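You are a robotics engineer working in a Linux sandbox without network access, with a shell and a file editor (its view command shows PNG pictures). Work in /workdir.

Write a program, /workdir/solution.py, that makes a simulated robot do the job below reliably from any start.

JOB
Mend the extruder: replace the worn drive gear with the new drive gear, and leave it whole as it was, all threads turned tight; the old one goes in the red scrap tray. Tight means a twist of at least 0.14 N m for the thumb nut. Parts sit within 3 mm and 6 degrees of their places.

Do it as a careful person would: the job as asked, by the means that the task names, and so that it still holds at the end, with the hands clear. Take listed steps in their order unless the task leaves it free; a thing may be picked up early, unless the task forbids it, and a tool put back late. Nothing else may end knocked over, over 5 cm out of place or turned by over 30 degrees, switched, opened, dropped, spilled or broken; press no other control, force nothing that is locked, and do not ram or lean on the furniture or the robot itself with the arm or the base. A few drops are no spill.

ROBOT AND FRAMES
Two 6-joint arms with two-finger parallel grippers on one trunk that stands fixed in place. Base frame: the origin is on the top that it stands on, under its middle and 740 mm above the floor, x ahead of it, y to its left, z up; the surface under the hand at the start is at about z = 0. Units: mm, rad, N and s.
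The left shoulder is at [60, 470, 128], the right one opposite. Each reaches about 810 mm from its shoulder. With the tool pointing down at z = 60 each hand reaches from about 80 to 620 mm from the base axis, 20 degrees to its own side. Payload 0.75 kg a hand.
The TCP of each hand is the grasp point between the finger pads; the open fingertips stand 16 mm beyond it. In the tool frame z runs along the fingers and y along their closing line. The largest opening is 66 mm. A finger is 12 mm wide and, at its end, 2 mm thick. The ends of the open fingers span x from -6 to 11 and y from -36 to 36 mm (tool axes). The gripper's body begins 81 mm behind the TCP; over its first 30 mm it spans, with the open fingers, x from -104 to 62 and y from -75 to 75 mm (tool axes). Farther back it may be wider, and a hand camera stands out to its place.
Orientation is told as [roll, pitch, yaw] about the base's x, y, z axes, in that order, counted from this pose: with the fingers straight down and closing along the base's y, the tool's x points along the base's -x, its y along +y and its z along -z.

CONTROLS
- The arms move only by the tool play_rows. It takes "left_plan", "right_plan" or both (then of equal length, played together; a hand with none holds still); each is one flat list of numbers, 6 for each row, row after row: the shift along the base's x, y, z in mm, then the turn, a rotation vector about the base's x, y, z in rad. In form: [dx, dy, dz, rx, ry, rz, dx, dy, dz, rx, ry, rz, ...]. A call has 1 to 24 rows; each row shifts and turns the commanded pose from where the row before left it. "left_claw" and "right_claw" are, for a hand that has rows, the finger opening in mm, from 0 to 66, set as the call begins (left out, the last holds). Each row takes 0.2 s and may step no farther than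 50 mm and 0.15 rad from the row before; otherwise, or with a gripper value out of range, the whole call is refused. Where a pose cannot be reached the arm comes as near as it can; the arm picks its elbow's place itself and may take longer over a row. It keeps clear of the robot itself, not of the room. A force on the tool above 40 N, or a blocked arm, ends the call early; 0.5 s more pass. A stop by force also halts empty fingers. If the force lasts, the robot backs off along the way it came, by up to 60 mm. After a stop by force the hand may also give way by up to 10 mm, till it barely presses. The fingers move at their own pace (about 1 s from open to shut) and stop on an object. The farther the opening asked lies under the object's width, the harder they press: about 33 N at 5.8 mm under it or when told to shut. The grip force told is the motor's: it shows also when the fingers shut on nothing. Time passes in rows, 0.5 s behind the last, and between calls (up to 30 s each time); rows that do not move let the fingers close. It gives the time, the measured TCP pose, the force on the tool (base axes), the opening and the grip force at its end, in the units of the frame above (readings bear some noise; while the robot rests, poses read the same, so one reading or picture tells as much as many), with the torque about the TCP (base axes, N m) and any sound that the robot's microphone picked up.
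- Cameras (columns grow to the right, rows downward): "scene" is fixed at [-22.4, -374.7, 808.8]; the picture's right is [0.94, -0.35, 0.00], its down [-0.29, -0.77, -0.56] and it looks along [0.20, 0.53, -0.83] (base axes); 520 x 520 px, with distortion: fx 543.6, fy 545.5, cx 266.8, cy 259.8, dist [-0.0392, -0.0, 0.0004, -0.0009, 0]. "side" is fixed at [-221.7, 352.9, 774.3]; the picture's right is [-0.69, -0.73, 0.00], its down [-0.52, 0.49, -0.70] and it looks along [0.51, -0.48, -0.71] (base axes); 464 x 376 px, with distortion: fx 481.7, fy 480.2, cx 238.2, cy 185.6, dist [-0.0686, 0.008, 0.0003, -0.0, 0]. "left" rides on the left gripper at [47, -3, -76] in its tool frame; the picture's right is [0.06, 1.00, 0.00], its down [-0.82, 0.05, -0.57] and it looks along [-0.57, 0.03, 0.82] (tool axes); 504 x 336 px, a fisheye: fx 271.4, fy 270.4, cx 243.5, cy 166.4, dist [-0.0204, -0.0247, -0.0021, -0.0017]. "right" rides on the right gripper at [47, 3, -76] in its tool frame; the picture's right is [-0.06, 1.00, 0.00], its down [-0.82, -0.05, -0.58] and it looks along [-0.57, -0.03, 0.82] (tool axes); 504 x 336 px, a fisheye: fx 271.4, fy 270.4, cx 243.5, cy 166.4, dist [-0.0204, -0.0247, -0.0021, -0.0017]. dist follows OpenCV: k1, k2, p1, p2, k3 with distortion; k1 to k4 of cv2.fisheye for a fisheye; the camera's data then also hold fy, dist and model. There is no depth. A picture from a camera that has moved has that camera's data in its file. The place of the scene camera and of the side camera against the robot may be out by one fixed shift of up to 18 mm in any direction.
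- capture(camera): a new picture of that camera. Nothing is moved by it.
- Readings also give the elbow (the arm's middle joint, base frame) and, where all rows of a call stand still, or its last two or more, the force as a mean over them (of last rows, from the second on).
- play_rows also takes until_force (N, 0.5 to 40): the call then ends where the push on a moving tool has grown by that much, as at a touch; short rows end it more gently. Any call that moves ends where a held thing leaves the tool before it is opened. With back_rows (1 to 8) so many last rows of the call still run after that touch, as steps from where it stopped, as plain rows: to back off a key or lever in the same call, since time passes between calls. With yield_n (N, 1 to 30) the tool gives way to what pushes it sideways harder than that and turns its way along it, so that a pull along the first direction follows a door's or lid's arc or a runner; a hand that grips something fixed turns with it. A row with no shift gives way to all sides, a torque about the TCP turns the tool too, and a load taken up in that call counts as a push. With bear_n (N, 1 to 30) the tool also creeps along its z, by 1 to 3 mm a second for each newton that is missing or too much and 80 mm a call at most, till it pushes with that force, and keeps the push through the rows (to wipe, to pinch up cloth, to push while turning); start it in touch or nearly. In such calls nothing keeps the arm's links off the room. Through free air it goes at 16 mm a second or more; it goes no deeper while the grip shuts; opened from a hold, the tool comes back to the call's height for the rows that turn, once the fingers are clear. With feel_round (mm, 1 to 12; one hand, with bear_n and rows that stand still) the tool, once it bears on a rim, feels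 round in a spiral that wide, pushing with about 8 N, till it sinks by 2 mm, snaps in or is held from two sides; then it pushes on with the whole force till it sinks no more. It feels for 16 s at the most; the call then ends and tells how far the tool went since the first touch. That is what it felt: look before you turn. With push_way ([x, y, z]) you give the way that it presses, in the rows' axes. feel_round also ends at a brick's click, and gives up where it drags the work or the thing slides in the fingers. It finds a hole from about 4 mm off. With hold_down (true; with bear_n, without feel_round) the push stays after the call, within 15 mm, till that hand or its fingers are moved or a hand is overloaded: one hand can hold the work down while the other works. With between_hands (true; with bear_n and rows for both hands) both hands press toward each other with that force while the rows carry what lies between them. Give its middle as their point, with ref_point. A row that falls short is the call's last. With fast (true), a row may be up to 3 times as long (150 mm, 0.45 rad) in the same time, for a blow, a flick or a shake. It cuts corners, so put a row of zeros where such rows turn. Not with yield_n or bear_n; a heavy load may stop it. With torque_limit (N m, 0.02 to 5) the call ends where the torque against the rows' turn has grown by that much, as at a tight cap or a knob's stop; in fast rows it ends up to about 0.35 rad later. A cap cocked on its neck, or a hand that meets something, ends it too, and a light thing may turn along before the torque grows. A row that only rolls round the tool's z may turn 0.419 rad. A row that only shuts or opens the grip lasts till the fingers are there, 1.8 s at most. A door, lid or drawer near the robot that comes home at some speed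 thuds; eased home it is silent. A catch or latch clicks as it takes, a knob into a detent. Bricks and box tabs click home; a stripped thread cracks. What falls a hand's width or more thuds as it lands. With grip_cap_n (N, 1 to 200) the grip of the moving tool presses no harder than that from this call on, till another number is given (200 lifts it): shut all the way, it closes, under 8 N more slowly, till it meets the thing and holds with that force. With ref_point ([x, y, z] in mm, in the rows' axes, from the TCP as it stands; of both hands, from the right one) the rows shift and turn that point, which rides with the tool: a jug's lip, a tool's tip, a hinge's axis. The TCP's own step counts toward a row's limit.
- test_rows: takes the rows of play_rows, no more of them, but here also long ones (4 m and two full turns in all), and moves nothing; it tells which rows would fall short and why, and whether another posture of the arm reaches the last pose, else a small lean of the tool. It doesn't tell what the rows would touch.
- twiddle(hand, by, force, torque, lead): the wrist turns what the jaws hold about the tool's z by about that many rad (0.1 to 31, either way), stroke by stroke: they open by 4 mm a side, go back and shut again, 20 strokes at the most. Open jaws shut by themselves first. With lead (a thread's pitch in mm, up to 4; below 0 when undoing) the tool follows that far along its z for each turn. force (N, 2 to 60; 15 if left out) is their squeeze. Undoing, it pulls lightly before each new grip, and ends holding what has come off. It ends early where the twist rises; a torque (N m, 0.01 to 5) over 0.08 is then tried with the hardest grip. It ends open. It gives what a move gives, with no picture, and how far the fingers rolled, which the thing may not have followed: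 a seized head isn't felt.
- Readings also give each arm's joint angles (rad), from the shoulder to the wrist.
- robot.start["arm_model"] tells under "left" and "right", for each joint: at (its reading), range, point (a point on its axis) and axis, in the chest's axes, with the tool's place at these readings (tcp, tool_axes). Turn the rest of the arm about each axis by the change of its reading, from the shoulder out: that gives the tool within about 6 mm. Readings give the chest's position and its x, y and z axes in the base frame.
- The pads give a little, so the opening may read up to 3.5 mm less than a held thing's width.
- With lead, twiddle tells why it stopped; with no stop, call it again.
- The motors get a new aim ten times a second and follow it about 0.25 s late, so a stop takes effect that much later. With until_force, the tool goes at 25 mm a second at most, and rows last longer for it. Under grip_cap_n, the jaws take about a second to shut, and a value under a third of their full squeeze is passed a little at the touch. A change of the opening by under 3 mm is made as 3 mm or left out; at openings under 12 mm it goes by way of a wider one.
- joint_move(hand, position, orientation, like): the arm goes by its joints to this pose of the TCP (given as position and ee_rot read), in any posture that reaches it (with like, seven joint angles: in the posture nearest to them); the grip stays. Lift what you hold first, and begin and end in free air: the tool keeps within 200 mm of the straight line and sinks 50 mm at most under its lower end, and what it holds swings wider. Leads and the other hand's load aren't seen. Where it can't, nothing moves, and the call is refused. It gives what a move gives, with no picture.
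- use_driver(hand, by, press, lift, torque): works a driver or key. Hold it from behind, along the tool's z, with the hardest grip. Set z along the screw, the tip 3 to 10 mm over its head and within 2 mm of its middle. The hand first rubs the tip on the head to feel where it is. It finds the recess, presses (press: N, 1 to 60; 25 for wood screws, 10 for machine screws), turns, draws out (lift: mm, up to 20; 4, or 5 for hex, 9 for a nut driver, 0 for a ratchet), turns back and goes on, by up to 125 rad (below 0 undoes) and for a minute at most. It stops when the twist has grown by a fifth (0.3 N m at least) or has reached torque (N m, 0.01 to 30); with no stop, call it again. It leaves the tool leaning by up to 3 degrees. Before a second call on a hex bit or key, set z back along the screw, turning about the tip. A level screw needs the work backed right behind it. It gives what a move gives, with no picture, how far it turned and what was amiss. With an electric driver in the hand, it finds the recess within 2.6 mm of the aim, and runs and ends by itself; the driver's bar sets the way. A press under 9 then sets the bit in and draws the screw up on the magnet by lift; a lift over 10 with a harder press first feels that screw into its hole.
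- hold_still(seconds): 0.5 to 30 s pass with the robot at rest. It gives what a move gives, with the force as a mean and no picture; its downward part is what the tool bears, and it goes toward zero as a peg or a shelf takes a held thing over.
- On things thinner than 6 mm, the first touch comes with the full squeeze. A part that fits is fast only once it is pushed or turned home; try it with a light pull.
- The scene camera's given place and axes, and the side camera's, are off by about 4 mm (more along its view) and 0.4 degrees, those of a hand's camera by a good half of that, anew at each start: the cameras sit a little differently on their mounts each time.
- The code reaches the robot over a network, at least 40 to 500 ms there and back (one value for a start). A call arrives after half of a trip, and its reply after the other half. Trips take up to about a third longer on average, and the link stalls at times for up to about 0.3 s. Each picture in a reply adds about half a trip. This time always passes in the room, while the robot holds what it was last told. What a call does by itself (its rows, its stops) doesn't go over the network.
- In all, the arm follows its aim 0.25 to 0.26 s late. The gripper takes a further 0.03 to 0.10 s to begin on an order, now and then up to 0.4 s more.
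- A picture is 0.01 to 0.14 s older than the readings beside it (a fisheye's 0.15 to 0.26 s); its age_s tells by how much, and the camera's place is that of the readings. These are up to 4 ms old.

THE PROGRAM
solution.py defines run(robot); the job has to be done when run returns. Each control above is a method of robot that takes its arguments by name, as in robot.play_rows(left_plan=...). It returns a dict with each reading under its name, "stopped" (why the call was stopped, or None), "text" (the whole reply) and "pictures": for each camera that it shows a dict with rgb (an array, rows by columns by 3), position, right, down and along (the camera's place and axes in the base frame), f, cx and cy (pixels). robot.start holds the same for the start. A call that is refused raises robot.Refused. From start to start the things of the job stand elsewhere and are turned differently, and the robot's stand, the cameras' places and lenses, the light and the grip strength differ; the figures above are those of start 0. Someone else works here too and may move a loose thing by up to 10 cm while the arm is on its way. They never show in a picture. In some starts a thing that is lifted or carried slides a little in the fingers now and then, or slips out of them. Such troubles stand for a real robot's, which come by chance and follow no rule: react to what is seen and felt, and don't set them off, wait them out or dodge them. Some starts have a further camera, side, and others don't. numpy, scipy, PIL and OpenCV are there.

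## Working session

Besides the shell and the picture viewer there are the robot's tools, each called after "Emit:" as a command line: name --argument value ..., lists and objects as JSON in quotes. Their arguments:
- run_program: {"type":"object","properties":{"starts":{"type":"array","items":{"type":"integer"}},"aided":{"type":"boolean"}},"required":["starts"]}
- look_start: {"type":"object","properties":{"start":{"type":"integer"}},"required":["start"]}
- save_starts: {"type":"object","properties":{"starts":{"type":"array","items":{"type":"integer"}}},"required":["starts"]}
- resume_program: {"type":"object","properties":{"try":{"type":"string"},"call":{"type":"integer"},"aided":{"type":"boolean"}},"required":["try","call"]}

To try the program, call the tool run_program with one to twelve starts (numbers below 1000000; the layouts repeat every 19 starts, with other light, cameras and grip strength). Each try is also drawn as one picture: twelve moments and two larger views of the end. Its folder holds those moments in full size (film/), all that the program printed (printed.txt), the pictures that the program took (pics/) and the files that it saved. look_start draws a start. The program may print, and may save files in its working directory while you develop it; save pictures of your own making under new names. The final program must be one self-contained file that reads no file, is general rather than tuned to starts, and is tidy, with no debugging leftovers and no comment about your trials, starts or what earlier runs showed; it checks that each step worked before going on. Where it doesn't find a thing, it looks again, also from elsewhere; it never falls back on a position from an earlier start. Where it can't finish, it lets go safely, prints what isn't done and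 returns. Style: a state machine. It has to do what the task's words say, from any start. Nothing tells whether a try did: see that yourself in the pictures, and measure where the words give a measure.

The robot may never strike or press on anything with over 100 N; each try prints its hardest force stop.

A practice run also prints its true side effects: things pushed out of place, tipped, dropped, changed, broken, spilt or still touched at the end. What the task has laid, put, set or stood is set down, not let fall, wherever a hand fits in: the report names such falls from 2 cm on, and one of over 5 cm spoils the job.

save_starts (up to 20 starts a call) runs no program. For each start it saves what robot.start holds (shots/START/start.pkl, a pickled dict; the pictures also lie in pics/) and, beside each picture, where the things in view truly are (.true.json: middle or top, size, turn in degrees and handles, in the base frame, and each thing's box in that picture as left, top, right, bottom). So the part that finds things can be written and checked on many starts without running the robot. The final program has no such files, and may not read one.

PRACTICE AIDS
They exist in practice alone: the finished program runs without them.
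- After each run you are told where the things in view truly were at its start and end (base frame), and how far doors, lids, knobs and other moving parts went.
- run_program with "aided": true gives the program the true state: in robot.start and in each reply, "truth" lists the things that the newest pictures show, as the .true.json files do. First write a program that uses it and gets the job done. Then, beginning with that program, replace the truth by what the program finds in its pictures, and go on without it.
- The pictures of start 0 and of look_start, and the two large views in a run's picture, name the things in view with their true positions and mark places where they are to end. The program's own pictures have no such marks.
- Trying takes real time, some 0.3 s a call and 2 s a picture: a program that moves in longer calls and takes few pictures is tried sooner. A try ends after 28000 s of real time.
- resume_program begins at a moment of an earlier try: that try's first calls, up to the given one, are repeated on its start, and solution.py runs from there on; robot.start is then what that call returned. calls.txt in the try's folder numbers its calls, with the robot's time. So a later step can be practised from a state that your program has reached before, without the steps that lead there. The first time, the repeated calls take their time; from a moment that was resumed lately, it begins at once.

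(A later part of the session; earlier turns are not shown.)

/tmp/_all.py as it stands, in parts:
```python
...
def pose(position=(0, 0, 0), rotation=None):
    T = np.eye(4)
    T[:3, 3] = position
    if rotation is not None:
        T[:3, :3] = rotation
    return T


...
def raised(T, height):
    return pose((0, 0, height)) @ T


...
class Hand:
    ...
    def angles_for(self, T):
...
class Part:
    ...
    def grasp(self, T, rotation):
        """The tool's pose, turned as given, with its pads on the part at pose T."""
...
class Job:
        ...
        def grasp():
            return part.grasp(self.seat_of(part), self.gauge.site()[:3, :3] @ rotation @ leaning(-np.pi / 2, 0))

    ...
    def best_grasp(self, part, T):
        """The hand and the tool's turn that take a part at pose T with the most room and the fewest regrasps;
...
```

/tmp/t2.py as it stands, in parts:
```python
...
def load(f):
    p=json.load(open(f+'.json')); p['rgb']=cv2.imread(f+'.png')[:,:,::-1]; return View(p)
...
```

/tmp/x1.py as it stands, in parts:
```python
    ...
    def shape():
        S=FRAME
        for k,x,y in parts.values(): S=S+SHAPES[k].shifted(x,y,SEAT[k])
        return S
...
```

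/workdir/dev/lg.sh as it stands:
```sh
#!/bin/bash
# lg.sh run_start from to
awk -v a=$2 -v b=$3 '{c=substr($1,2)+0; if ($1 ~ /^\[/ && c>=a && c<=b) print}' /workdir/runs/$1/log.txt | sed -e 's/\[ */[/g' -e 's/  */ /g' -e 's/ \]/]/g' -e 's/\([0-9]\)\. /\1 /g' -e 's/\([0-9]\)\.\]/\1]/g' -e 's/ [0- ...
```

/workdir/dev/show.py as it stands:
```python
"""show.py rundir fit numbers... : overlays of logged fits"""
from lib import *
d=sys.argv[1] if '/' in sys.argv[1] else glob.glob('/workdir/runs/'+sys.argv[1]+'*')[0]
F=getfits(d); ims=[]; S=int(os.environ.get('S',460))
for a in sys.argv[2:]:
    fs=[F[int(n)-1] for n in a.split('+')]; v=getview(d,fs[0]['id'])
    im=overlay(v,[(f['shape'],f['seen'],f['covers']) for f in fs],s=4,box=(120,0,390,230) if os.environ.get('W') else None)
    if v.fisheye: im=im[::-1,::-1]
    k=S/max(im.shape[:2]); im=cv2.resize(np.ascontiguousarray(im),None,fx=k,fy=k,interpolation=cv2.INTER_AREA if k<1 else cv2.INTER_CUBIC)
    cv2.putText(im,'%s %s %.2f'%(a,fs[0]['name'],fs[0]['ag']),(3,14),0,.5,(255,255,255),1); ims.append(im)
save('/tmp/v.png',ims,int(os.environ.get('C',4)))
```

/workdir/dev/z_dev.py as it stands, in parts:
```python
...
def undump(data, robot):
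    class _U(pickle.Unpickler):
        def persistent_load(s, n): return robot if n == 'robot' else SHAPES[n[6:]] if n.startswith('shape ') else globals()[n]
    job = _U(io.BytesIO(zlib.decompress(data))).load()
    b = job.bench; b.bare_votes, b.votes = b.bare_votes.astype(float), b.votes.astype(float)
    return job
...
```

Emit:
run_program --starts '[0,2,3,8,9,10,14,15,16,17,18]' --aided true

```text
start 0: the program ran to its end; ended at 1827 s after 1085 calls; force stops 0; side effects: none; picture: runs/021_start0/film.png
truly, at the start (base frame, mm): new drive gear middle [245.0, 106.0, 9.0], turned -60.0 degrees; heat sink middle [155.0, -20.0, 58.0], turned -90.0 degrees; spacer middle [175.0, -40.0, 69.0], turned -90.0 degrees; spacer middle [135.0, 0.0, 69.0], turned -90.0 degrees; cooling fan middle [155.0, -20.0, 80.0], turned -90.0 degrees; thumb nut middle [175.0, -40.0, 93.0], turned -90.0 degrees; thumb nut middle [135.0, 0.0, 93.0], turned -90.0 degrees; red scrap tray top [246.0, -87.0, 4.0], turned -38.0 degrees; extruder leaflet middle [452.0, 64.0, 133.0], turned -84.0 degrees; scrap tray middle [246.0, -87.0, 14.0], turned -38.0 degrees; oil can middle [550.0, -320.0, 93.0], turned -70.0 degrees
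truly, at the end (base frame, mm): new drive gear middle [155.0, -20.0, 40.0], turned -40.0 degrees; heat sink middle [155.0, -20.0, 58.0], turned -90.0 degrees; spacer middle [176.0, -39.0, 69.0], turned -95.0 degrees; spacer middle [135.0, 0.0, 69.0], turned -91.0 degrees; cooling fan middle [156.0, -20.0, 80.0], turned -90.0 degrees; thumb nut middle [175.0, -40.0, 93.0], turned 117.0 degrees; thumb nut middle [135.0, 0.0, 93.0], turned -140.0 degrees; worn drive gear middle [246.0, -85.0, 13.0], turned -133.0 degrees; red scrap tray top [246.0, -87.0, 4.0], turned -38.0 degrees; scrap tray middle [246.0, -87.0, 14.0], turned -38.0 degrees; extruder leaflet middle [452.0, 64.0, 133.0], turned -84.0 degrees; oil can middle [550.0, -320.0, 93.0], turned -70.0 degrees
T@590 fit: the new gear does not go all the way down
The new gear is fitted, the extruder is whole and tight, and the worn gear lies in the tray.

start 2: the program ran to its end; ended at 1538 s after 934 calls; force stops 0; side effects: none; picture: runs/021_start2/film.png
truly, at the start (base frame, mm): new drive gear middle [98.0, -105.0, 9.0], turned -117.0 degrees; heat sink middle [255.0, -20.0, 58.0], turned -90.0 degrees; spacer middle [275.0, -40.0, 69.0], turned -90.0 degrees; spacer middle [235.0, 0.0, 69.0], turned -90.0 degrees; cooling fan middle [255.0, -20.0, 80.0], turned -90.0 degrees; thumb nut middle [275.0, -40.0, 93.0], turned -90.0 degrees; thumb nut middle [235.0, 0.0, 93.0], turned -90.0 degrees; red scrap tray top [368.0, -98.0, 4.0], turned -103.0 degrees; extruder leaflet middle [543.0, 37.0, 133.0], turned -87.0 degrees; scrap tray middle [368.0, -98.0, 14.0], turned -103.0 degrees; oil can middle [650.0, -320.0, 93.0], turned -70.0 degrees
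truly, at the end (base frame, mm): new drive gear middle [255.0, -20.0, 40.0], turned -59.0 degrees; heat sink middle [255.0, -20.0, 58.0], turned -90.0 degrees; spacer middle [275.0, -39.0, 69.0], turned -91.0 degrees; spacer middle [236.0, 0.0, 69.0], turned -90.0 degrees; cooling fan middle [256.0, -20.0, 80.0], turned -90.0 degrees; thumb nut middle [275.0, -40.0, 93.0], turned 126.0 degrees; thumb nut middle [235.0, 0.0, 93.0], turned 117.0 degrees; worn drive gear middle [369.0, -97.0, 13.0], turned 164.0 degrees; red scrap tray top [368.0, -98.0, 4.0], turned -103.0 degrees; scrap tray middle [368.0, -98.0, 14.0], turned -103.0 degrees
The new gear is fitted, the extruder is whole and tight, and the worn gear lies in the tray.

start 3: the program ran to its end; ended at 1559 s after 1094 calls; force stops 0; side effects: none; picture: runs/021_start3/film.png
truly, at the start (base frame, mm): new drive gear middle [304.0, 50.0, 9.0], turned 67.0 degrees; heat sink middle [155.0, 80.0, 58.0], turned -90.0 degrees; spacer middle [175.0, 60.0, 69.0], turned -90.0 degrees; cooling fan middle [155.0, 80.0, 80.0], turned -90.0 degrees; thumb nut middle [175.0, 60.0, 93.0], turned -90.0 degrees; thumb nut middle [135.0, 100.0, 93.0], turned -90.0 degrees; red scrap tray top [161.0, -61.0, 4.0], turned 30.0 degrees; extruder leaflet middle [473.0, 110.0, 133.0], turned -82.0 degrees; spider abdomen middle [174.0, -694.0, 54.0], turned 0.0 degrees; long spider leg middle [182.0, -764.0, 43.0], turned 0.0 degrees; pen pot middle [550.0, -674.0, 49.0], turned -90.0 degrees; oil can middle [550.0, -220.0, 93.0], turned -70.0 degrees
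truly, at the end (base frame, mm): new drive gear middle [155.0, 80.0, 40.0], turned 96.0 degrees; heat sink middle [154.0, 79.0, 58.0], turned -90.0 degrees; spacer middle [174.0, 59.0, 69.0], turned -89.0 degrees; spacer middle [135.0, 99.0, 69.0], turned -90.0 degrees; cooling fan middle [155.0, 79.0, 80.0], turned -90.0 degrees; thumb nut middle [175.0, 60.0, 93.0], turned 123.0 degrees; thumb nut middle [135.0, 100.0, 93.0], turned -115.0 degrees; worn drive gear middle [160.0, -64.0, 13.0], turned -111.0 degrees; red scrap tray top [161.0, -61.0, 4.0], turned 30.0 degrees; scrap tray middle [161.0, -61.0, 14.0], turned 30.0 degrees; extruder leaflet middle [473.0, 110.0, 133.0], turned -82.0 degrees; oil can middle [550.0, -220.0, 93.0], turned -70.0 degrees; spider abdomen middle [174.0, -694.0, 54.0], turned 0.0 degrees
T@898 inspect: the thumb nut does not sit in its place
The new gear is fitted, the extruder is whole and tight, and the worn gear lies in the tray.

start 8: the program ran to its end; ended at 1632 s after 1088 calls; force stops 0; side effects: none; picture: runs/021_start8/film.png
truly, at the start (base frame, mm): new drive gear middle [86.0, 7.0, 9.0], turned 165.0 degrees; heat sink middle [155.0, 30.0, 58.0], turned -90.0 degrees; spacer middle [175.0, 10.0, 69.0], turned -90.0 degrees; spacer middle [135.0, 50.0, 69.0], turned -90.0 degrees; cooling fan middle [155.0, 30.0, 80.0], turned -90.0 degrees; thumb nut middle [175.0, 10.0, 93.0], turned -90.0 degrees; thumb nut middle [135.0, 50.0, 93.0], turned -90.0 degrees; red scrap tray top [199.0, -203.0, 4.0], turned -94.0 degrees; extruder leaflet middle [412.0, 94.0, 133.0], turned -92.0 degrees; scrap tray middle [199.0, -203.0, 14.0], turned -94.0 degrees; oil can middle [550.0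, -270.0, 93.0], turned -70.0 degrees
truly, at the end (base frame, mm): new drive gear middle [155.0, 30.0, 40.0], turned 96.0 degrees; heat sink middle [156.0, 29.0, 58.0], turned -90.0 degrees; spacer middle [175.0, 10.0, 69.0], turned -90.0 degrees; spacer middle [136.0, 49.0, 69.0], turned -90.0 degrees; cooling fan middle [156.0, 30.0, 80.0], turned -90.0 degrees; thumb nut middle [175.0, 10.0, 93.0], turned 95.0 degrees; thumb nut middle [135.0, 50.0, 93.0], turned 162.0 degrees; worn drive gear middle [198.0, -197.0, 13.0], turned 166.0 degrees; red scrap tray top [199.0, -203.0, 4.0], turned -93.0 degrees; scrap tray middle [199.0, -203.0, 14.0], turned -93.0 degrees; extruder leaflet middle [412.0, 94.0, 133.0], turned -92.0 degrees; oil can middle [550.0, -270.0, 93.0], turned -70.0 degrees; spider abdomen middle [173.0, -744.0, 54.0], turned 0.0 degrees
The new gear is fitted, the extruder is whole and tight, and the worn gear lies in the tray.

start 9: the program ran to its end; ended at 1371 s after 936 calls; force stops 0; side effects: none; picture: runs/021_start9/film.png
truly, at the start (base frame, mm): new drive gear middle [323.0, -27.0, 9.0], turned -42.0 degrees; heat sink middle [255.0, -70.0, 58.0], turned -90.0 degrees; spacer middle [275.0, -90.0, 69.0], turned -90.0 degrees; cooling fan middle [255.0, -70.0, 80.0], turned -90.0 degrees; thumb nut middle [275.0, -90.0, 93.0], turned -90.0 degrees; thumb nut middle [235.0, -50.0, 93.0], turned -90.0 degrees; red scrap tray top [136.0, -236.0, 4.0], turned -110.0 degrees; scrap tray middle [136.0, -236.0, 14.0], turned -110.0 degrees; extruder leaflet middle [496.0, 20.0, 133.0], turned -84.0 degrees
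truly, at the end (base frame, mm): new drive gear middle [255.0, -70.0, 40.0], turned 31.0 degrees; heat sink middle [255.0, -70.0, 58.0], turned -90.0 degrees; spacer middle [275.0, -90.0, 69.0], turned -91.0 degrees; spacer middle [235.0, -49.0, 69.0], turned -90.0 degrees; cooling fan middle [256.0, -69.0, 80.0], turned -90.0 degrees; thumb nut middle [275.0, -90.0, 93.0], turned 160.0 degrees; thumb nut middle [235.0, -50.0, 93.0], turned 147.0 degrees; worn drive gear middle [136.0, -233.0, 13.0], turned -52.0 degrees; red scrap tray top [136.0, -236.0, 4.0], turned -110.0 degrees; scrap tray middle [136.0, -236.0, 14.0], turned -110.0 degrees; extruder leaflet middle [496.0, 20.0, 133.0], turned -84.0 degrees
T@589 fit: the spacer does not go on
The new gear is fitted, the extruder is whole and tight, and the worn gear lies in the tray.

start 10: the program ran to its end; ended at 2574 s after 1299 calls; force stops 0; side effects: none; picture: runs/021_start10/film.png
truly, at the start (base frame, mm): new drive gear middle [230.0, 148.0, 7.0], turned -119.0 degrees; heat sink middle [255.0, 80.0, 58.0], turned -90.0 degrees; spacer middle [275.0, 60.0, 69.0], turned -90.0 degrees; spacer middle [235.0, 100.0, 69.0], turned -90.0 degrees; cooling fan middle [255.0, 80.0, 80.0], turned -90.0 degrees; thumb nut middle [275.0, 60.0, 93.0], turned -90.0 degrees; thumb nut middle [235.0, 100.0, 93.0], turned -90.0 degrees; red scrap tray top [161.0, -100.0, 4.0], turned -96.0 degrees; scrap tray middle [161.0, -100.0, 14.0], turned -96.0 degrees; extruder leaflet middle [584.0, 113.0, 133.0], turned -82.0 degrees; oil can middle [650.0, -220.0, 93.0], turned -70.0 degrees
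truly, at the end (base frame, mm): new drive gear middle [255.0, 80.0, 40.0], turned -24.0 degrees; heat sink middle [256.0, 79.0, 58.0], turned 0.0 degrees; spacer middle [276.0, 60.0, 69.0], turned -93.0 degrees; spacer middle [236.0, 100.0, 69.0], turned -89.0 degrees; cooling fan middle [255.0, 81.0, 80.0], turned -90.0 degrees; thumb nut middle [275.0, 60.0, 93.0], turned 73.0 degrees; thumb nut middle [235.0, 100.0, 93.0], turned 76.0 degrees; worn drive gear middle [162.0, -100.0, 13.0], turned -53.0 degrees; red scrap tray top [161.0, -100.0, 4.0], turned -96.0 degrees; scrap tray middle [161.0, -100.0, 14.0], turned -96.0 degrees; spider abdomen middle [273.0, -694.0, 54.0], turned 0.0 degrees; extruder leaflet middle [584.0, 113.0, 133.0], turned -82.0 degrees
T@847 set_down: the left arm was stopped: stopped in row 9 (left hand): the held thing
T@1096 screw_on: something holds the left arm back
The new gear is fitted, the extruder is whole and tight, and the worn gear lies in the tray.

start 14: the program ran to its end; ended at 1226 s after 716 calls; force stops 0; side effects: none; picture: runs/021_start14/film.png
truly, at the start (base frame, mm): new drive gear middle [124.0, 147.0, 9.0], turned -146.0 degrees; heat sink middle [255.0, 80.0, 58.0], turned -90.0 degrees; spacer middle [275.0, 60.0, 69.0], turned -90.0 degrees; spacer middle [235.0, 100.0, 69.0], turned -90.0 degrees; cooling fan middle [255.0, 80.0, 80.0], turned -90.0 degrees; thumb nut middle [275.0, 60.0, 93.0], turned -90.0 degrees; thumb nut middle [235.0, 100.0, 93.0], turned -90.0 degrees; red scrap tray top [316.0, -153.0, 4.0], turned -107.0 degrees; extruder leaflet middle [458.0, 172.0, 133.0], turned -97.0 degrees; scrap tray middle [316.0, -153.0, 14.0], turned -107.0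 degrees
truly, at the end (base frame, mm): new drive gear middle [255.0, 80.0, 40.0], turned -139.0 degrees; heat sink middle [255.0, 80.0, 58.0], turned -90.0 degrees; spacer middle [276.0, 60.0, 70.0], turned -90.0 degrees; spacer middle [175.0, 101.0, 6.0], turned 35.0 degrees; cooling fan middle [106.0, 248.0, 6.0], turned -90.0 degrees; thumb nut middle [190.0, 271.0, 7.0], turned 111.0 degrees; thumb nut middle [178.0, 222.0, 7.0], turned 110.0 degrees; worn drive gear middle [317.0, -157.0, 13.0], turned -80.0 degrees; red scrap tray top [316.0, -153.0, 4.0], turned -107.0 degrees; scrap tray middle [316.0, -153.0, 14.0], turned -107.0 degrees; extruder leaflet middle [458.0, 172.0, 133.0], turned -97.0 degrees; spider abdomen middle [274.0, -694.0, 54.0], turned 0.0 degrees
T@331 set_down: the left arm was stopped: stopped in row 10 (left hand): the held thin
T@654 pick_up: something holds the left arm back
T@660 pick_up: the left arm did not get where it was sent
T@664 pick_up: the left arm did not get where it was sent
T@668 pick_up: the left arm did not get where it was sent
T@672 pick_up: the left arm did not get where it was sent
T@676 pick_up: the left arm did not get where it was sent
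T@680 pick_up: the left arm did not get where it was sent
T@684 pick_up: the left arm did not get where it was sent
T@688 pick_up: the left arm did not get where it was sent
T@692 pick_up: the left arm did not get where it was sent
T@696 pick_up: the left arm did not get where it was sent
T@700 pick_up: the left arm did not get where it was sent
T@704 pick_up: the left arm did not get where it was sent
T@708 pick_up: the left arm did not get where it was sent
T@712 pick_up: the left arm did not get where it was sent
Not done: fit the spacer, fit the fan, fit the thumb nut, fit the thumb nut. Last trouble: the left arm did not get where it was sent.

start 15: the program ran to its end; ended at 1509 s after 961 calls; force stops 0; side effects: none; picture: runs/021_start15/film.png
truly, at the start (base frame, mm): new drive gear middle [344.0, 153.0, 9.0], turned 80.0 degrees; heat sink middle [255.0, 30.0, 58.0], turned -90.0 degrees; spacer middle [275.0, 10.0, 69.0], turned -90.0 degrees; spacer middle [235.0, 50.0, 69.0], turned -90.0 degrees; cooling fan middle [255.0, 30.0, 80.0], turned -90.0 degrees; thumb nut middle [275.0, 10.0, 93.0], turned -90.0 degrees; thumb nut middle [235.0, 50.0, 93.0], turned -90.0 degrees; red scrap tray top [342.0, -106.0, 4.0], turned -117.0 degrees; scrap tray middle [342.0, -106.0, 14.0], turned -117.0 degrees; extruder leaflet middle [560.0, 62.0, 133.0], turned -82.0 degrees; oil can middle [650.0, -270.0, 93.0], turned -70.0 degrees
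truly, at the end (base frame, mm): new drive gear middle [255.0, 30.0, 40.0], turned 108.0 degrees; heat sink middle [255.0, 29.0, 58.0], turned -90.0 degrees; spacer middle [274.0, 10.0, 69.0], turned -65.0 degrees; spacer middle [235.0, 50.0, 69.0], turned -90.0 degrees; cooling fan middle [256.0, 29.0, 80.0], turned -90.0 degrees; thumb nut middle [275.0, 10.0, 93.0], turned 71.0 degrees; thumb nut middle [235.0, 50.0, 93.0], turned 77.0 degrees; worn drive gear middle [338.0, -108.0, 13.0], turned -101.0 degrees; red scrap tray top [342.0, -106.0, 4.0], turned -117.0 degrees; scrap tray middle [342.0, -106.0, 14.0], turned -117.0 degrees; extruder leaflet middle [560.0, 62.0, 133.0], turned -82.0 degrees; spider abdomen middle [273.0, -744.0, 54.0], turned 0.0 degrees
The new gear is fitted, the extruder is whole and tight, and the worn gear lies in the tray.

start 16: the program ran to its end; ended at 1404 s after 963 calls; force stops 0; side effects: none; picture: runs/021_start16/film.png
truly, at the start (base frame, mm): new drive gear middle [325.0, 180.0, 9.0], turned -139.0 degrees; heat sink middle [255.0, -20.0, 58.0], turned -90.0 degrees; spacer middle [275.0, -40.0, 69.0], turned -90.0 degrees; spacer middle [235.0, 0.0, 69.0], turned -90.0 degrees; cooling fan middle [255.0, -20.0, 80.0], turned -90.0 degrees; thumb nut middle [275.0, -40.0, 93.0], turned -90.0 degrees; thumb nut middle [235.0, 0.0, 93.0], turned -90.0 degrees; red scrap tray top [235.0, -164.0, 4.0], turned 60.0 degrees; extruder leaflet middle [491.0, 24.0, 133.0], turned -83.0 degrees; scrap tray middle [235.0, -164.0, 14.0], turned 60.0 degrees
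truly, at the end (base frame, mm): new drive gear middle [255.0, -20.0, 40.0], turned -112.0 degrees; heat sink middle [256.0, -20.0, 58.0], turned -90.0 degrees; spacer middle [276.0, -40.0, 69.0], turned -97.0 degrees; spacer middle [235.0, 0.0, 69.0], turned -92.0 degrees; cooling fan middle [256.0, -20.0, 80.0], turned -90.0 degrees; thumb nut middle [275.0, -40.0, 93.0], turned 140.0 degrees; thumb nut middle [235.0, 0.0, 93.0], turned 96.0 degrees; worn drive gear middle [237.0, -164.0, 13.0], turned -73.0 degrees; red scrap tray top [235.0, -164.0, 4.0], turned 60.0 degrees; scrap tray middle [235.0, -164.0, 14.0], turned 60.0 degrees; extruder leaflet middle [491.0, 24.0, 133.0], turned -83.0 degrees
The new gear is fitted, the extruder is whole and tight, and the worn gear lies in the tray.

start 17: the program ran to its end; ended at 1406 s after 935 calls; force stops 0; side effects: none; picture: runs/021_start17/film.png
truly, at the start (base frame, mm): new drive gear middle [152.0, 47.0, 9.0], turned 113.0 degrees; heat sink middle [255.0, 80.0, 58.0], turned -90.0 degrees; spacer middle [275.0, 60.0, 69.0], turned -90.0 degrees; spacer middle [235.0, 100.0, 69.0], turned -90.0 degrees; cooling fan middle [255.0, 80.0, 80.0], turned -90.0 degrees; thumb nut middle [275.0, 60.0, 93.0], turned -90.0 degrees; thumb nut middle [235.0, 100.0, 93.0], turned -90.0 degrees; red scrap tray top [213.0, -47.0, 4.0], turned 66.0 degrees; scrap tray middle [213.0, -47.0, 14.0], turned 66.0 degrees; extruder leaflet middle [583.0, 117.0, 133.0], turned -90.0 degrees; oil can middle [650.0, -220.0, 93.0], turned -70.0 degrees
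truly, at the end (base frame, mm): new drive gear middle [255.0, 80.0, 40.0], turned 140.0 degrees; heat sink middle [256.0, 81.0, 58.0], turned -90.0 degrees; spacer middle [276.0, 60.0, 69.0], turned -90.0 degrees; spacer middle [235.0, 99.0, 69.0], turned -91.0 degrees; cooling fan middle [256.0, 79.0, 80.0], turned -90.0 degrees; thumb nut middle [275.0, 60.0, 93.0], turned 68.0 degrees; thumb nut middle [235.0, 100.0, 93.0], turned 76.0 degrees; worn drive gear middle [213.0, -48.0, 13.0], turned -54.0 degrees; red scrap tray top [213.0, -47.0, 4.0], turned 66.0 degrees; scrap tray middle [213.0, -47.0, 14.0], turned 66.0 degrees; spider abdomen middle [273.0, -694.0, 54.0], turned 0.0 degrees; extruder leaflet middle [583.0, 117.0, 133.0], turned -90.0 degrees
The new gear is fitted, the extruder is whole and tight, and the worn gear lies in the tray.

start 18: the program ran to its end; ended at 2424 s after 1574 calls; force stops 0; side effects: none; picture: runs/021_start18/film.png
truly, at the start (base frame, mm): new drive gear middle [230.0, 28.0, 9.0], turned -5.0 degrees; heat sink middle [155.0, 80.0, 58.0], turned -90.0 degrees; spacer middle [175.0, 60.0, 69.0], turned -90.0 degrees; spacer middle [135.0, 100.0, 69.0], turned -90.0 degrees; cooling fan middle [155.0, 80.0, 80.0], turned -90.0 degrees; thumb nut middle [175.0, 60.0, 93.0], turned -90.0 degrees; thumb nut middle [135.0, 100.0, 93.0], turned -90.0 degrees; red scrap tray top [141.0, -121.0, 4.0], turned -149.0 degrees; extruder leaflet middle [404.0, 203.0, 133.0], turned -91.0 degrees; scrap tray middle [141.0, -121.0, 14.0], turned -149.0 degrees; oil can middle [550.0, -220.0, 93.0], turned -70.0 degrees
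truly, at the end (base frame, mm): heat sink middle [156.0, 79.0, 58.0], turned -90.0 degrees; spacer middle [176.0, 59.0, 69.0], turned -114.0 degrees; spacer middle [136.0, 99.0, 69.0], turned -90.0 degrees; cooling fan middle [155.0, 79.0, 80.0], turned -90.0 degrees; thumb nut middle [175.0, 60.0, 93.0], turned 122.0 degrees; thumb nut middle [135.0, 100.0, 93.0], turned 167.0 degrees; worn drive gear middle [143.0, -121.0, 13.0], turned -91.0 degrees; red scrap tray top [141.0, -121.0, 4.0], turned -149.0 degrees; extruder leaflet middle [404.0, 203.0, 133.0], turned -91.0 degrees; scrap tray middle [141.0, -121.0, 14.0], turned -149.0 degrees; oil can middle [550.0, -220.0, 93.0], turned -70.0 degrees; spider abdomen middle [173.0, -694.0, 54.0], turned 0.0 degrees
T@680 pick_up: the left arm was stopped: stopped in row 8 (left hand): the held thing
T@964 inspect: the thumb nut does not sit in its place
T@1167 inspect: the thumb nut does not sit in its place
T@1366 inspect: the thumb nut does not sit in its place
The new gear is fitted, the extruder is whole and tight, and the worn gear lies in the tray.
```

```bash
cd /workdir; W=140 dev/lg.sh 021_start14 636 668; sed -n '/^65[0-9]\|^66[0-4]/p' runs/021_start14/calls.txt | cut -c1-170 | head -16
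```

```text
636 move l lift [282.9 56.9 112.5] miss [-0.2 0.6 0.9 -0 -0.2 -0.2] F [1.1 -1.3 -2.3] op 26.8
636 STATE check_seat ('spacer', 'askew')
638 fit 104 frame ag 0.75 n 322 moved [0.3 0.1 0 -0.1 0 -0.1]
638 fit 105 spacer ag 0.30 n 64 moved [0 -0.2 0.3 -0 0 0]
638 fit 106 spacer ag 0.79 n 88 moved [0.9 -1.2 1.6 -0 -0 -0]
638 fit 107 spacer ag 0.20 n 88 moved [-0 0 -0 -0 -0 -0]
638 seated spacer True [0 0 0]
638 STATE pick_up ('spacer', 'loose')
642 move l travel [146.2 179.8 79.8] miss [12.1 -1.7 6.9 -1.7 -2.9 2.7] F [0.6 0.4 1] op 26.8
644 fit 108 spacer ag 0.95 n 114 moved [-4.6 0.7 1 -0.8 8.3 -0.8]
645 TEXT left hand out of reach, approached as far as the arm can: row 18 (row 18: joint 6 at its end (1 is at the shoulder); short by 2.0 m
646 TEXT left hand out of reach, approached as far as the arm can: row 1 (row 1: joint 6 at its end (1 is at the shoulder); short by 1.0 mm 
647 TEXT left hand out of reach, approached as far as the arm can: row 2 (row 2: joint 6 at its end (1 is at the shoulder); short by 2.0 mm 
648 TEXT left hand out of reach, approached as far as the arm can: row 2 (row 2: joint 6 at its end (1 is at the shoulder); short by 11.0 mm
648 move l pick_up [157.7 131.3 43.8] miss [20.4 -48.2 -33.1 17.5 -40.2 -27.5] F [1 2.4 -0.4] op 26.8
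650 fit 109 spacer ag 0.96 n 114 moved [-1.1 -0.4 -0.6 -0.8 0.6 -0.4]
651 TEXT left hand out of reach, approached as far as the arm can: row 4 (row 4: joint 6 at its end (1 is at the shoulder); short by 4.0 mm 
651 move l pick_up [168.8 112.1 27.1] miss [31.5 -64.3 -48.5 17.6 -39.9 -26.4] F [0 2.5 1.4] op 26.8
653 fit 110 spacer ag 0.96 n 114 moved [-0 0.1 -0.4 -0.4 0.2 -0.2]
654 move l settle [169.8 110.3 25.5] miss [33 -59.7 -51.3 17.7 -39.1 -25.7] F [0 2.4 -0.7] op 26.8
654 TROUBLE pick_up Trouble something holds the left arm back
654 STATE recover ('spacer', 'loose')
656 grip 26.8 -> 26.8 0.1 F [-0.8 -1.6 0.8]
656 STATE pick_up ('spacer', 'loose')
657 TEXT left hand out of reach, approached as far as the arm can: row 20 (row 20: the arm would meet the robot's body; short by 3.0 mm and 
660 move l travel [137.3 156 95.1] miss [20.8 -49.9 -36.2 19 -15.2 -32.8] F [-0.2 0.8 1.7] op 26.8
660 TROUBLE pick_up Trouble the left arm did not get where it was sent
660 STATE recover ('spacer', 'loose')
662 grip 26.8 -> 26.8 0.2 F [1.4 -1.6 -1.8]
662 STATE pick_up ('spacer', 'loose')
664 move l travel [137.3 156 95.1] miss [19.2 -50.1 -37.4 19.1 -15.1 -33] F [-1.2 0.1 1.4] op 26.8
664 TROUBLE pick_up Trouble the left arm did not get where it was sent
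664 STATE recover ('spacer', 'loose')
666 grip 26.8 -> 26.8 0.1 F [0.6 -1.2 -1.3]
666 STATE pick_up ('spacer', 'loose')
668 move l travel [137.3 156 95.1] miss [20.1 -49.9 -36.7 19.1 -15.2 -33] F [0 0.2 0.8] op 26.8
668 TROUBLE pick_up Trouble the left arm did not get where it was sent
668 STATE recover ('spacer', 'loose')
650 979.0 s capture
651 980.7 s play_rows
652 981.9 s hold_still
653 982.1 s capture
654 983.6 s play_rows
655 986.4 s play_rows
656 987.3 s play_rows
657 992.7 s play_rows
658 998.6 s play_rows
659 1004.1 s play_rows
660 1009.3 s play_rows
661 1012.6 s play_rows
662 1013.5 s play_rows
663 1019.5 s play_rows
664 1024.5 s play_rows
```

```bash
cd /workdir; W=140 dev/lg.sh 021_start14 322 362 | grep -v ' move l \(feel\|settle\)'; grep -h TEXT runs/021_start14/log.txt | cut -c1-260 | sed -n '1,2p;6p'; python3 - <<'E'
import pickle
s=pickle.load(open('/workdir/shots/14/start.pkl','rb')); print(s['arm_model']['left']['range'])
E
S=300 C=4 python3 dev/show.py 021_start14 108 109
```

```text
328 move l draw_off [242.2 95.9 138] miss [-1 0.8 1.3 0.1 0.2 0] F [0 0.4 -2.4] op 10.8
330 fit 36 spacer ag 0.55 n 62 moved [-0.1 0.4 0.1 -0.1 -0 -0]
330 fit 37 spacer ag 0.55 n 62 moved [-0.1 0.5 -0.5 -0.7 -0 -0]
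330 hold spacer [2.8 -0 12.1] lean 0.2
330 STATE set_down ('spacer', 'held')
331 STOPPED stopped in row 10 (left hand): the held thing left the tool; the commanded pose is now the measured one
331 TEXT heard: thud
331 TROUBLE set_down Trouble the left arm was stopped: stopped in row 10 (left hand): the held thing left the tool; the commanded pose is no
331 STATE recover ('spacer', 'held')
333 grip 21.0 -> 21.0 0.0 F [-0.3 0.9 0.6]
334 STATE search ('spacer', 'lost')
335 move l travel [234.8 267.7 170] miss [-1.2 0.1 -0.6 0.2 -0.1 -0] F [-0.1 0.2 -1.2] op 66.0
337 spot spacer view 337 (array([184.1, 100.4, 5.7]), array([0.43, -0.9 , 0])) 0.85
337 STATE lift_off ('spacer', 'fitted')
338 move l travel [282.7 56.7 128] miss [0.4 -1.2 -0.1 -0.4 0.1 0.2] F [0 0 0.8] op 27.0
340 fit 38 frame ag 0.77 n 475 moved [-0.2 -0.4 -0 0 -0 -0.3]
341 move l lift_off [282.6 56.8 97.5] miss [2.1 -0 0 0.1 -0.1 0.1] F [0.2 0 1.7] op 27.0
343 fit 39 frame ag 0.81 n 387 moved [-0.4 -0.2 -0 -0 -0.1 -0]
349 grip 0 -> 10.8 33.5 F [1.3 -3.6 -0.4]
357 move l draw_off [282.4 56.6 138] miss [-0.4 -0.1 0.3 -0.1 0 0.1] F [0.4 -1.4 -2] op 10.8
359 fit 40 spacer ag 0.76 n 60 moved [-0.1 0.4 0 0.1 0 0]
359 hold spacer [2.3 -0 11.3] lean 0.1
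359 STATE set_down ('spacer', 'held')
360 move l travel [232 305.7 116.8] miss [0.4 0.4 -1.8 -0 0.2 0.2] F [0 -0.3 0.1] op 10.8
362 fit 41 spacer ag 0.69 n 60 moved [0 0 -0.1 -0 -0 -0]
362 fit 42 spacer ag 0.68 n 61 moved [0 0.2 -1.1 -0.3 -0 -0]
362 hold spacer [2.4 -0 11.2] lean 0.1
[331 507] TEXT heard: thud
[645 975] TEXT left hand out of reach, approached as far as the arm can: row 18 (row 18: joint 6 at its end (1 is at the shoulder); short by 2.0 mm and 0.105 rad)
[651 981] TEXT left hand out of reach, approached as far as the arm can: row 4 (row 4: joint 6 at its end (1 is at the shoulder); short by 4.0 mm and 0.0 rad)
[[-3.05433, 3.05433], [-1.81514, 1.22173], [0.0, 0.0], [0.03491, 3.10669], [-3.05433, 3.05433], [-1.8326, 2.19911], [-3.05433, 3.05433]]
```

View /tmp/v.png

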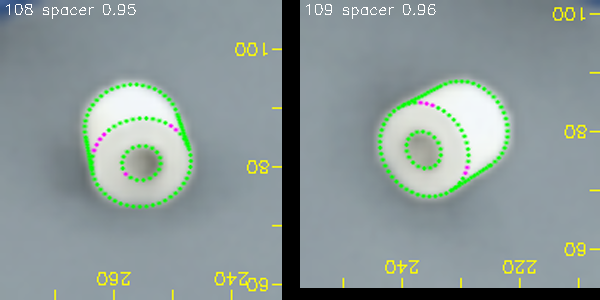

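```bash
cd /workdir; cat > dev/off.py <<'E'
"""offline: load a dumped Job"""
import os,sys,glob,runpy
os.environ['NOLOG']='1'
_s=''.join(open(f).read() for f in sorted(glob.glob('/workdir/src/p[0-9]*.py')))+open('/workdir/dev/z_dev.py').read()
open('/tmp/_off.py','w').write(_s); exec(compile(_s,'/tmp/_off.py','exec'),globals())
def loadjob(run,call):
    return undump(open(sorted(glob.glob('/workdir/runs/%s/job_%04d_*.z'%(run,call)))[-1],'rb').read(),None)
E
cat > /tmp/t4.py <<'E'
import sys; sys.path.insert(0,'/workdir/dev')
from off import *
j=loadjob('021_start14',638); j=undump(open('/workdir/runs/021_start14/job_0638_pick_up.z','rb').read(),None); p=j.part
h,rot,T,l=j.best_grasp(p,p.pose); print(rot, l, 'now',h.angles)
g=p.grasp(T,rot)
for b in (100,70,40,12,0): print(b,h.angles_for(g@pose((0,0,-b))))
a=g@pose((0,0,-100)); print('top',h.angles_for(raised(a,138-a[2,3])))
for c in (656,662):
    j=undump(open('/workdir/runs/021_start14/job_%04d_pick_up.z'%c,'rb').read(),None); print(c,j.worker.joint_reading,j.worker.angles,j.worker.aim)
E
python3 /tmp/t4.py
```

```text
[[-0.27  0.9   0.34]
 [ 0.56  0.43 -0.71]
 [-0.79  0.   -0.62]] 0 now [ 1.05  0.41  1.38  0.07  1.39 -0.42]
100 [ 1.43 -0.36  2.79  1.08 -0.27 -0.72]
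70 [ 1.38 -0.19  2.74  0.73 -0.33 -0.39]
40 [ 1.35 -0.04  2.68  0.55 -0.4  -0.22]
12 [ 1.32  0.09  2.61  0.45 -0.45 -0.14]
0 [ 1.31  0.14  2.58  0.43 -0.47 -0.12]
top [ 1.43 -0.57  2.67 -0.95  0.34  1.27]
656 [1.335, -0.92, 0.0, 2.847, -0.115, 0.307, 2.265] [ 1.33 -0.92  2.85 -0.11  0.31  2.26] [ 1.45 -0.35  2.71 -1.7   0.28  3.05]
662 [2.089, -0.7, 0.0, 2.581, -0.785, 1.285, -0.154] [ 2.09 -0.7   2.58 -0.79  1.28 -0.16] [ 1.76 -0.56  2.59 -0.82  0.83 -0.96]
```

```bash
cd /workdir; grep -h TEXT runs/02[01]*/log.txt | grep -v '^\[6[0-9][0-9] ' | cut -c1-150 | head; W=130 dev/lg.sh 021_start10 847 880 | grep -v ' move l \(feel\|settle\)'; for s in 3 18; do grep -A14 'STATE inspect' runs/021_start$s/log.txt | grep 'fit\|seated' | head -11 | sed -e 's/  */ /g' | cut -c1-110; done
```

```text
[331 507] TEXT heard: thud
847 STOPPED stopped in row 9 (left hand): the held thing left the tool; the commanded pose is now the measured one
847 TROUBLE set_down Trouble the left arm was stopped: stopped in row 9 (left hand): the held thing left the tool; the commanded p
847 STATE recover ('heat sink', 'held')
849 grip 59.1 -> 59.3 0.0 F [0.7 -0.1 -0.4]
851 move l lift [315.3 330.5 138] miss [2.6 -0.3 -0.8 -0.2 0.3 0.3] F [-0.1 -0.2 -2.2] op 59.3
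852 STATE search ('heat sink', 'lost')
854 move l travel [290 310.5 170] miss [-0.3 -0.2 -1.2 0.3 0.2 0] F [-0.5 -0.5 -2.2] op 66.1
856 spot heat sink view 856 (array([319.6, 314.2, 6.2]), array([0., 0., 1])) 1.00
856 STATE pick_up ('heat sink', 'loose')
857 move l travel [319.7 311.7 118.2] miss [-0.4 -0 -1.5 0 0 0.2] F [0.6 0.6 1.3] op 66.1
859 fit 113 sink ag 0.91 n 243 moved [-0.5 0.1 0.2 0.1 0.2 -0.2]
860 move l pick_up [319.3 311.4 58.1] miss [-0 -0.4 1.1 0 -0 -0.2] F [0.5 -0.4 1.3] op 66.1
862 fit 114 sink ag 0.78 n 243 moved [-0.3 0.2 -0.1 0.4 0 0.2]
863 move l pick_up [319 311.3 30.3] miss [0.1 1.4 -0.9 -0 0 0.1] F [1.1 0.3 1.4] op 66.1
865 fit 115 sink ag 0.79 n 243 moved [0 0.3 0.3 0.3 0.2 0.1]
869 grip 0 -> 49.0 33.1 F [1.3 -0.6 5.2]
870 move l lift [318 311.6 41.9] miss [0.3 -1 2.4 -0.3 -0 -0.1] F [0.8 0.7 -2.6] op 49.0
872 fit 116 sink ag 0.76 n 243 moved [-0 -0.2 0.5 0.5 0.1 0]
872 hold heat sink [1.6 -0 11.2] lean 0.3
872 STATE fit ('heat sink', 'held')
874 move l travel [254.4 81.4 128.2] miss [0.7 -1.6 2.1 -0.3 -0 -0.1] F [-0.1 -0.7 0.8] op 49.0
876 fit 117 sink ag 0.83 n 243 moved [0 0 0.1 -0.2 -0.1 0]
876 hold heat sink [1.5 0 11.2] lean 0.1
876 fit 118 frame ag 0.88 n 629 moved [-0.6 0 0 -0 -0 -0.1]
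877 move l fit [254.4 81.3 117.2] miss [-0.4 -0.2 -0.4 -0.3 0.1 0.1] F [-0.2 -0.9 0.8] op 49.0
879 fit 119 sink ag 0.84 n 243 moved [0 0 -0 -0 -0.1 -0]
879 hold heat sink [1.5 0 11.2] lean 0.1
879 fit 120 frame ag 0.86 n 615 moved [-0.3 0.1 -0 -0 -0 0]
[891 1261] STATE inspect ('thumb nut', 'fitted')
[894 1264] fit 177 frame ag 0.81 n 715 moved [ 0.7 0.5 0. -0.1 0.2 -0.3]
[894 1264] fit 178 fan ag 0.90 n 197 moved [-0.1 0.3 -0.3 -0.1 -0.1 0.2]
[894 1264] fit 179 fan ag 0.90 n 196 moved [-0. -1.9 1.8 0.1 -0.1 0.3]
[894 1264] fit 180 fan ag 0.32 n 193 moved [-0.5 -0.5 0.3 -0. 0.2 -0.2]
[894 1264] seated fan True [-0.06 -0.05 0. ]
[896 1266] fit 181 frame ag 0.83 n 813 moved [ 0. 0.3 -0.2 -0. 0. -0. ]
[896 1266] fit 182 nut ag 0.98 n 115 moved [ 0. -0.2 0.2 0. -0. -0. ]
[896 1266] fit 183 nut ag 0.98 n 115 moved [ 0. -2.5 3.3 0. -0. -0. ]
[896 1266] fit 184 nut ag 0.24 n 115 moved [ 0. 0.9 -1.1 0. 0. 0. ]
[896 1266] seated thumb nut True [0. 0. 0.]
[957 1431] STATE inspect ('thumb nut', 'fitted')
[960 1434] fit 180 frame ag 0.86 n 691 moved [-0.1 -0.5 -0.3 0. -0. 0.1]
[960 1434] fit 181 fan ag 0.94 n 196 moved [ 0.3 0.4 -0.5 -0.1 -0.1 0.1]
[960 1434] fit 182 fan ag 0.96 n 195 moved [ 0.3 -1.8 1.6 0.1 -0. 0.1]
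[960 1434] fit 183 fan ag 0.25 n 190 moved [-0.3 0.2 -0.1 0. -0. 0.1]
[960 1434] seated fan True [ 0.28 -0.05 0. ]
[962 1436] fit 184 frame ag 0.86 n 771 moved [-0. 0.3 -0.3 -0. -0. 0. ]
[962 1436] fit 185 nut ag 0.97 n 115 moved [-0.1 -0.3 0.3 -0. 0. 0. ]
[962 1436] fit 186 nut ag 0.97 n 115 moved [-0.1 -2.6 3.4 -0. 0. 0. ]
[962 1436] fit 187 nut ag 0.25 n 115 moved [-0. 1.1 -1.4 0. -0. -0. ]
[962 1436] seated thumb nut True [-0. 0. 0.]
```

```bash
cd /workdir; for s in 3 18; do grep -B6 'TROUBLE inspect' runs/021_start$s/log.txt | sed -e 's/  */ /g' | cut -c1-110 | head -6; done; S=330 C=4 python3 dev/show.py 021_start10 113 116; cp /tmp/v.png /tmp/v1.png;  S=330 C=4 python3 dev/show.py 021_start3 185+186 ; cp /tmp/v.png /tmp/v2.png; python3 -c "
import cv2,numpy as np
a=[cv2.imread('/tmp/v%d.png'%i) for i in (1,2)]; h=max(x.shape[0] for x in a); cv2.imwrite('/tmp/v.png',np.hstack([np.pad(x,((0,h-x.shape[0]),(0,0),(0,0))) for x in a]))"
```

```text
[896 1266] seated thumb nut True [0. 0. 0.]
[898 1267] fit 185 frame ag 0.84 n 928 moved [ 0. 0. 0.1 -0. -0. -0. ]
[898 1267] fit 186 nut ag 0.00 n 0 moved [ 0. 0. -0. 0. 0. 0.]
[898 1267] fit 187 nut ag 0.00 n 0 moved [ 0. 0. -0. 0. 0. 0.]
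[898 1267] fit 188 nut ag 0.00 n 0 moved [ 0. 0. -0. 0. 0. 0.]
[898 1267] seated thumb nut False [0. 0. 0.]
[962 1436] seated thumb nut True [-0. 0. 0.]
[964 1438] fit 188 frame ag 0.88 n 884 moved [-0. -0.1 0.1 0. 0. -0. ]
[964 1438] fit 189 nut ag 0.00 n 0 moved [ 0. 0. -0. 0. 0. 0.]
[964 1438] fit 190 nut ag 0.00 n 0 moved [ 0. 0. -0. 0. 0. 0.]
[964 1438] fit 191 nut ag 0.00 n 0 moved [ 0. 0. -0. 0. 0. 0.]
[964 1438] seated thumb nut False [0. 0. 0.]
```

View /tmp/v.png

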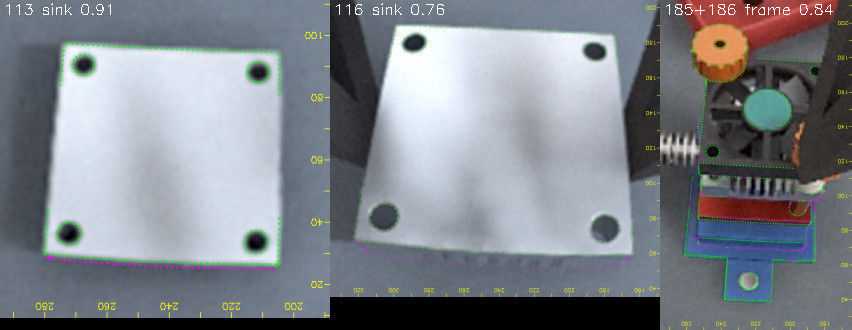

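```bash
cd /workdir; W=125 dev/lg.sh 021_start18 678 740 | grep  'STATE\|spot\|STOP\|seated\|hold\|grip\|TEXT\|fit .* gear'; echo; W=125 dev/lg.sh 021_start0 575 606 | grep -v 'fit .* frame\|settle'; echo;  W=125 dev/lg.sh 021_start9 578 592;
```

```text
679 grip 0 -> 49.0 33.0 F [-1.4 -0.2 5.3]
680 STOPPED stopped in row 8 (left hand): the held thing left the tool; the commanded pose is now the measured one
680 STATE recover ('fan', 'held')
682 grip 58.8 -> 58.5 0.1 F [0.4 -0.7 -0.4]
685 STATE search ('fan', 'lost')
688 spot fan view 688 (array([182.9, 332.9, 6.8]), array([0., 0., 1])) 0.72
688 STATE pick_up ('fan', 'loose')
701 grip 0 -> 49.0 33.1 F [0.3 0.7 2.4]
704 hold fan [1.8 -0 11.3] lean 0.7
704 STATE fit ('fan', 'held')
707 hold fan [1.8 -0 11.4] lean 0.6
710 hold fan [1.8 -0 11.4] lean 0.6
730 hold fan [1.8 -0 11.4] lean 0.7
731 grip 64.8 -> 64.9 0.1 F [0.4 -0.8 -0.4]
732 STATE check_seat ('fan', 'askew')
734 seated fan True [0.12 -0.72 0]
734 STATE pick_up ('thumb nut', 'loose')

575 fit 74 gear ag 0.69 n 85 moved [0.1 0 -0 0.2 -0 -0]
575 fit 75 gear ag 0.73 n 80 moved [0.1 -0 0.2 0.6 -0.1 -0]
575 hold new gear [2.3 -0 15] lean 0.8
581 move r feel [154.6 -17.3 72.6] miss [-0.9 0.5 0.4 -0 0.1 0.1] F [0.8 -0.7 0.3] op 14.2
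582 move r feel [154.6 -17.3 70.4] miss [-0.2 0.3 0.5 0.2 0 0.1] F [-0.7 0.6 0.7] op 14.2
583 move r feel [154.6 -17.3 68.3] miss [-0.3 -1.5 -0.5 -0.3 -0.1 -0.1] F [0.6 0.4 4.8] op 14.2
584 move r feel [154.6 -17.3 66.2] miss [-0.3 -1.6 -2.6 -0.3 -0.1 -0] F [-1.3 -2.2 8.5] op 14.2
585 move r feel [154.6 -17.3 64.1] miss [-0.4 -1.7 -4.8 -0.3 0.1 0.1] F [-0.4 -1.8 12.3] op 14.2
586 move r feel [154.6 -17.3 66] miss [-0.4 -1.8 -2.8 -0.4 0 0.1] F [0 -1.2 10] op 14.2
587 move r feel [154.6 -17.3 63.2] miss [-0.4 -2 -5.6 -0.6 0 0.1] F [-1 -2.8 12.8] op 14.2
590 fit 77 gear ag 0.67 n 85 moved [0 -0 0 0.1 -0 -0]
590 fit 78 gear ag 0.67 n 85 moved [0 -0.1 0.3 0.5 -0 -0]
590 hold new gear [2.2 -0 15.1] lean 0.9
590 TROUBLE fit Trouble the new gear does not go all the way down
590 STATE recover ('new gear', 'held')
592 move r feel [155.4 -14.4 73.4] miss [-0.6 0.5 -1.1 -0.2 0.2 -0.2] F [-0.4 1.2 -1.3] op 14.2
593 move r feel [155.4 -14.4 77.4] miss [0 1.4 1.8 0.1 0.1 -0.3] F [-0.6 -1.6 -2] op 14.2
594 move r feel [155.4 -14.4 81.4] miss [-1.1 0.9 0.4 -0.1 0.3 -0.4] F [-1.3 -0.3 -1.6] op 14.2
595 move r lift [156.5 -15.3 138] miss [-0.9 1.1 0.2 -0.1 0.3 -0.2] F [-0.6 0.3 -2.5] op 14.2
595 STATE fit ('new gear', 'held')
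596 move r travel [154.6 -17.4 135.1] miss [-1.5 -0.8 -2.6 -0.9 0.4 -0.4] F [-0.3 -0.8 -0.5] op 14.2
598 fit 80 gear ag 0.87 n 85 moved [-0.1 -0 0.2 -0.1 0 0]
598 hold new gear [2.2 -0.1 15.2] lean 0.8
601 move r fit [154.6 -17.5 86.2] miss [-0.6 0.6 0.9 0.2 0 -0.4] F [0.4 -0.5 1.1] op 14.2
603 fit 82 gear ag 0.71 n 85 moved [-0 -0 0 0.1 -0 -0]
603 hold new gear [2.2 -0.1 15.2] lean 0.9
604 move r fit [154.6 -17.5 77.3] miss [0 0.3 0.2 0 -0.1 0.1] F [-0.1 0.8 0.8] op 14.2
606 fit 84 gear ag 0.72 n 85 moved [0.1 0 0 0.1 -0 -0]
606 hold new gear [2.2 -0 15.2] lean 1.0

578 move r fit [273.6 -84.2 117] miss [-0 -0.2 -1.1 -0.1 0.3 -0.4] F [1 1.2 1.6] op 10.8
580 fit 99 spacer ag 0.59 n 63 moved [0 0 -0 -0.1 0 0]
580 fit 100 spacer ag 0.57 n 63 moved [0 0.2 -0.7 -0.6 0 0]
580 hold spacer [3.8 0 11.5] lean -0.0
580 fit 101 frame ag 0.70 n 717 moved [-0.3 0.4 0 -0.1 -0 -0.1]
581 move r settle [273.7 -84.2 115] miss [0.2 -0.8 1 -0.3 -0 -0.2] F [0.4 0.5 0.7] op 10.8
582 move r settle [273.7 -84.2 115] miss [0 1.6 1.1 0.4 -0.1 0.1] F [-1.4 -2 -1.4] op 10.8
583 move r settle [273.7 -84.2 115] miss [-0.5 -0.9 -1.6 -0.2 0 0.1] F [-0.2 -0.6 -0.2] op 10.8
584 move r settle [273.7 -84.2 115] miss [-0.2 -0 1.8 -0.1 0.2 0] F [0.2 1.2 0.7] op 10.8
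585 move r settle [273.7 -84.2 115] miss [0.1 1.1 -0.7 0.3 -0.1 -0.1] F [-1.4 -2.7 -1.2] op 10.8
586 move r feel [273.7 -84.2 113.7] miss [-0.6 -0.5 -1.6 -0.1 0.2 0.2] F [1.6 2 1.8] op 10.8
587 move r feel [273.7 -84.2 111.7] miss [-0.1 -1 -1.4 -0.3 0.1 0.1] F [1 0.5 7] op 10.8
588 move r feel [273.7 -84.2 109.8] miss [-0.2 -1 -3.3 -0.3 0.1 0.1] F [-0.4 -1 11.5] op 10.8
589 STOPPED stopped in row 2 (right hand): it sank and bears again, or is held from two sides; the commanded pose is now the 
589 seek went [2.83 3.03 -30.36] F [0.5 1 5]
589 TROUBLE fit Trouble the spacer does not go on
589 STATE recover ('spacer', 'held')
591 move r feel [276.8 -80 86.7] miss [0.3 0.4 1.7 0.3 -0.1 -0] F [-0.5 1.3 -1.9] op 10.8
592 move r feel [276.8 -80 90.7] miss [0.3 0.4 1.7 0.1 0 -0.1] F [0.8 1.4 -2.5] op 10.8
```

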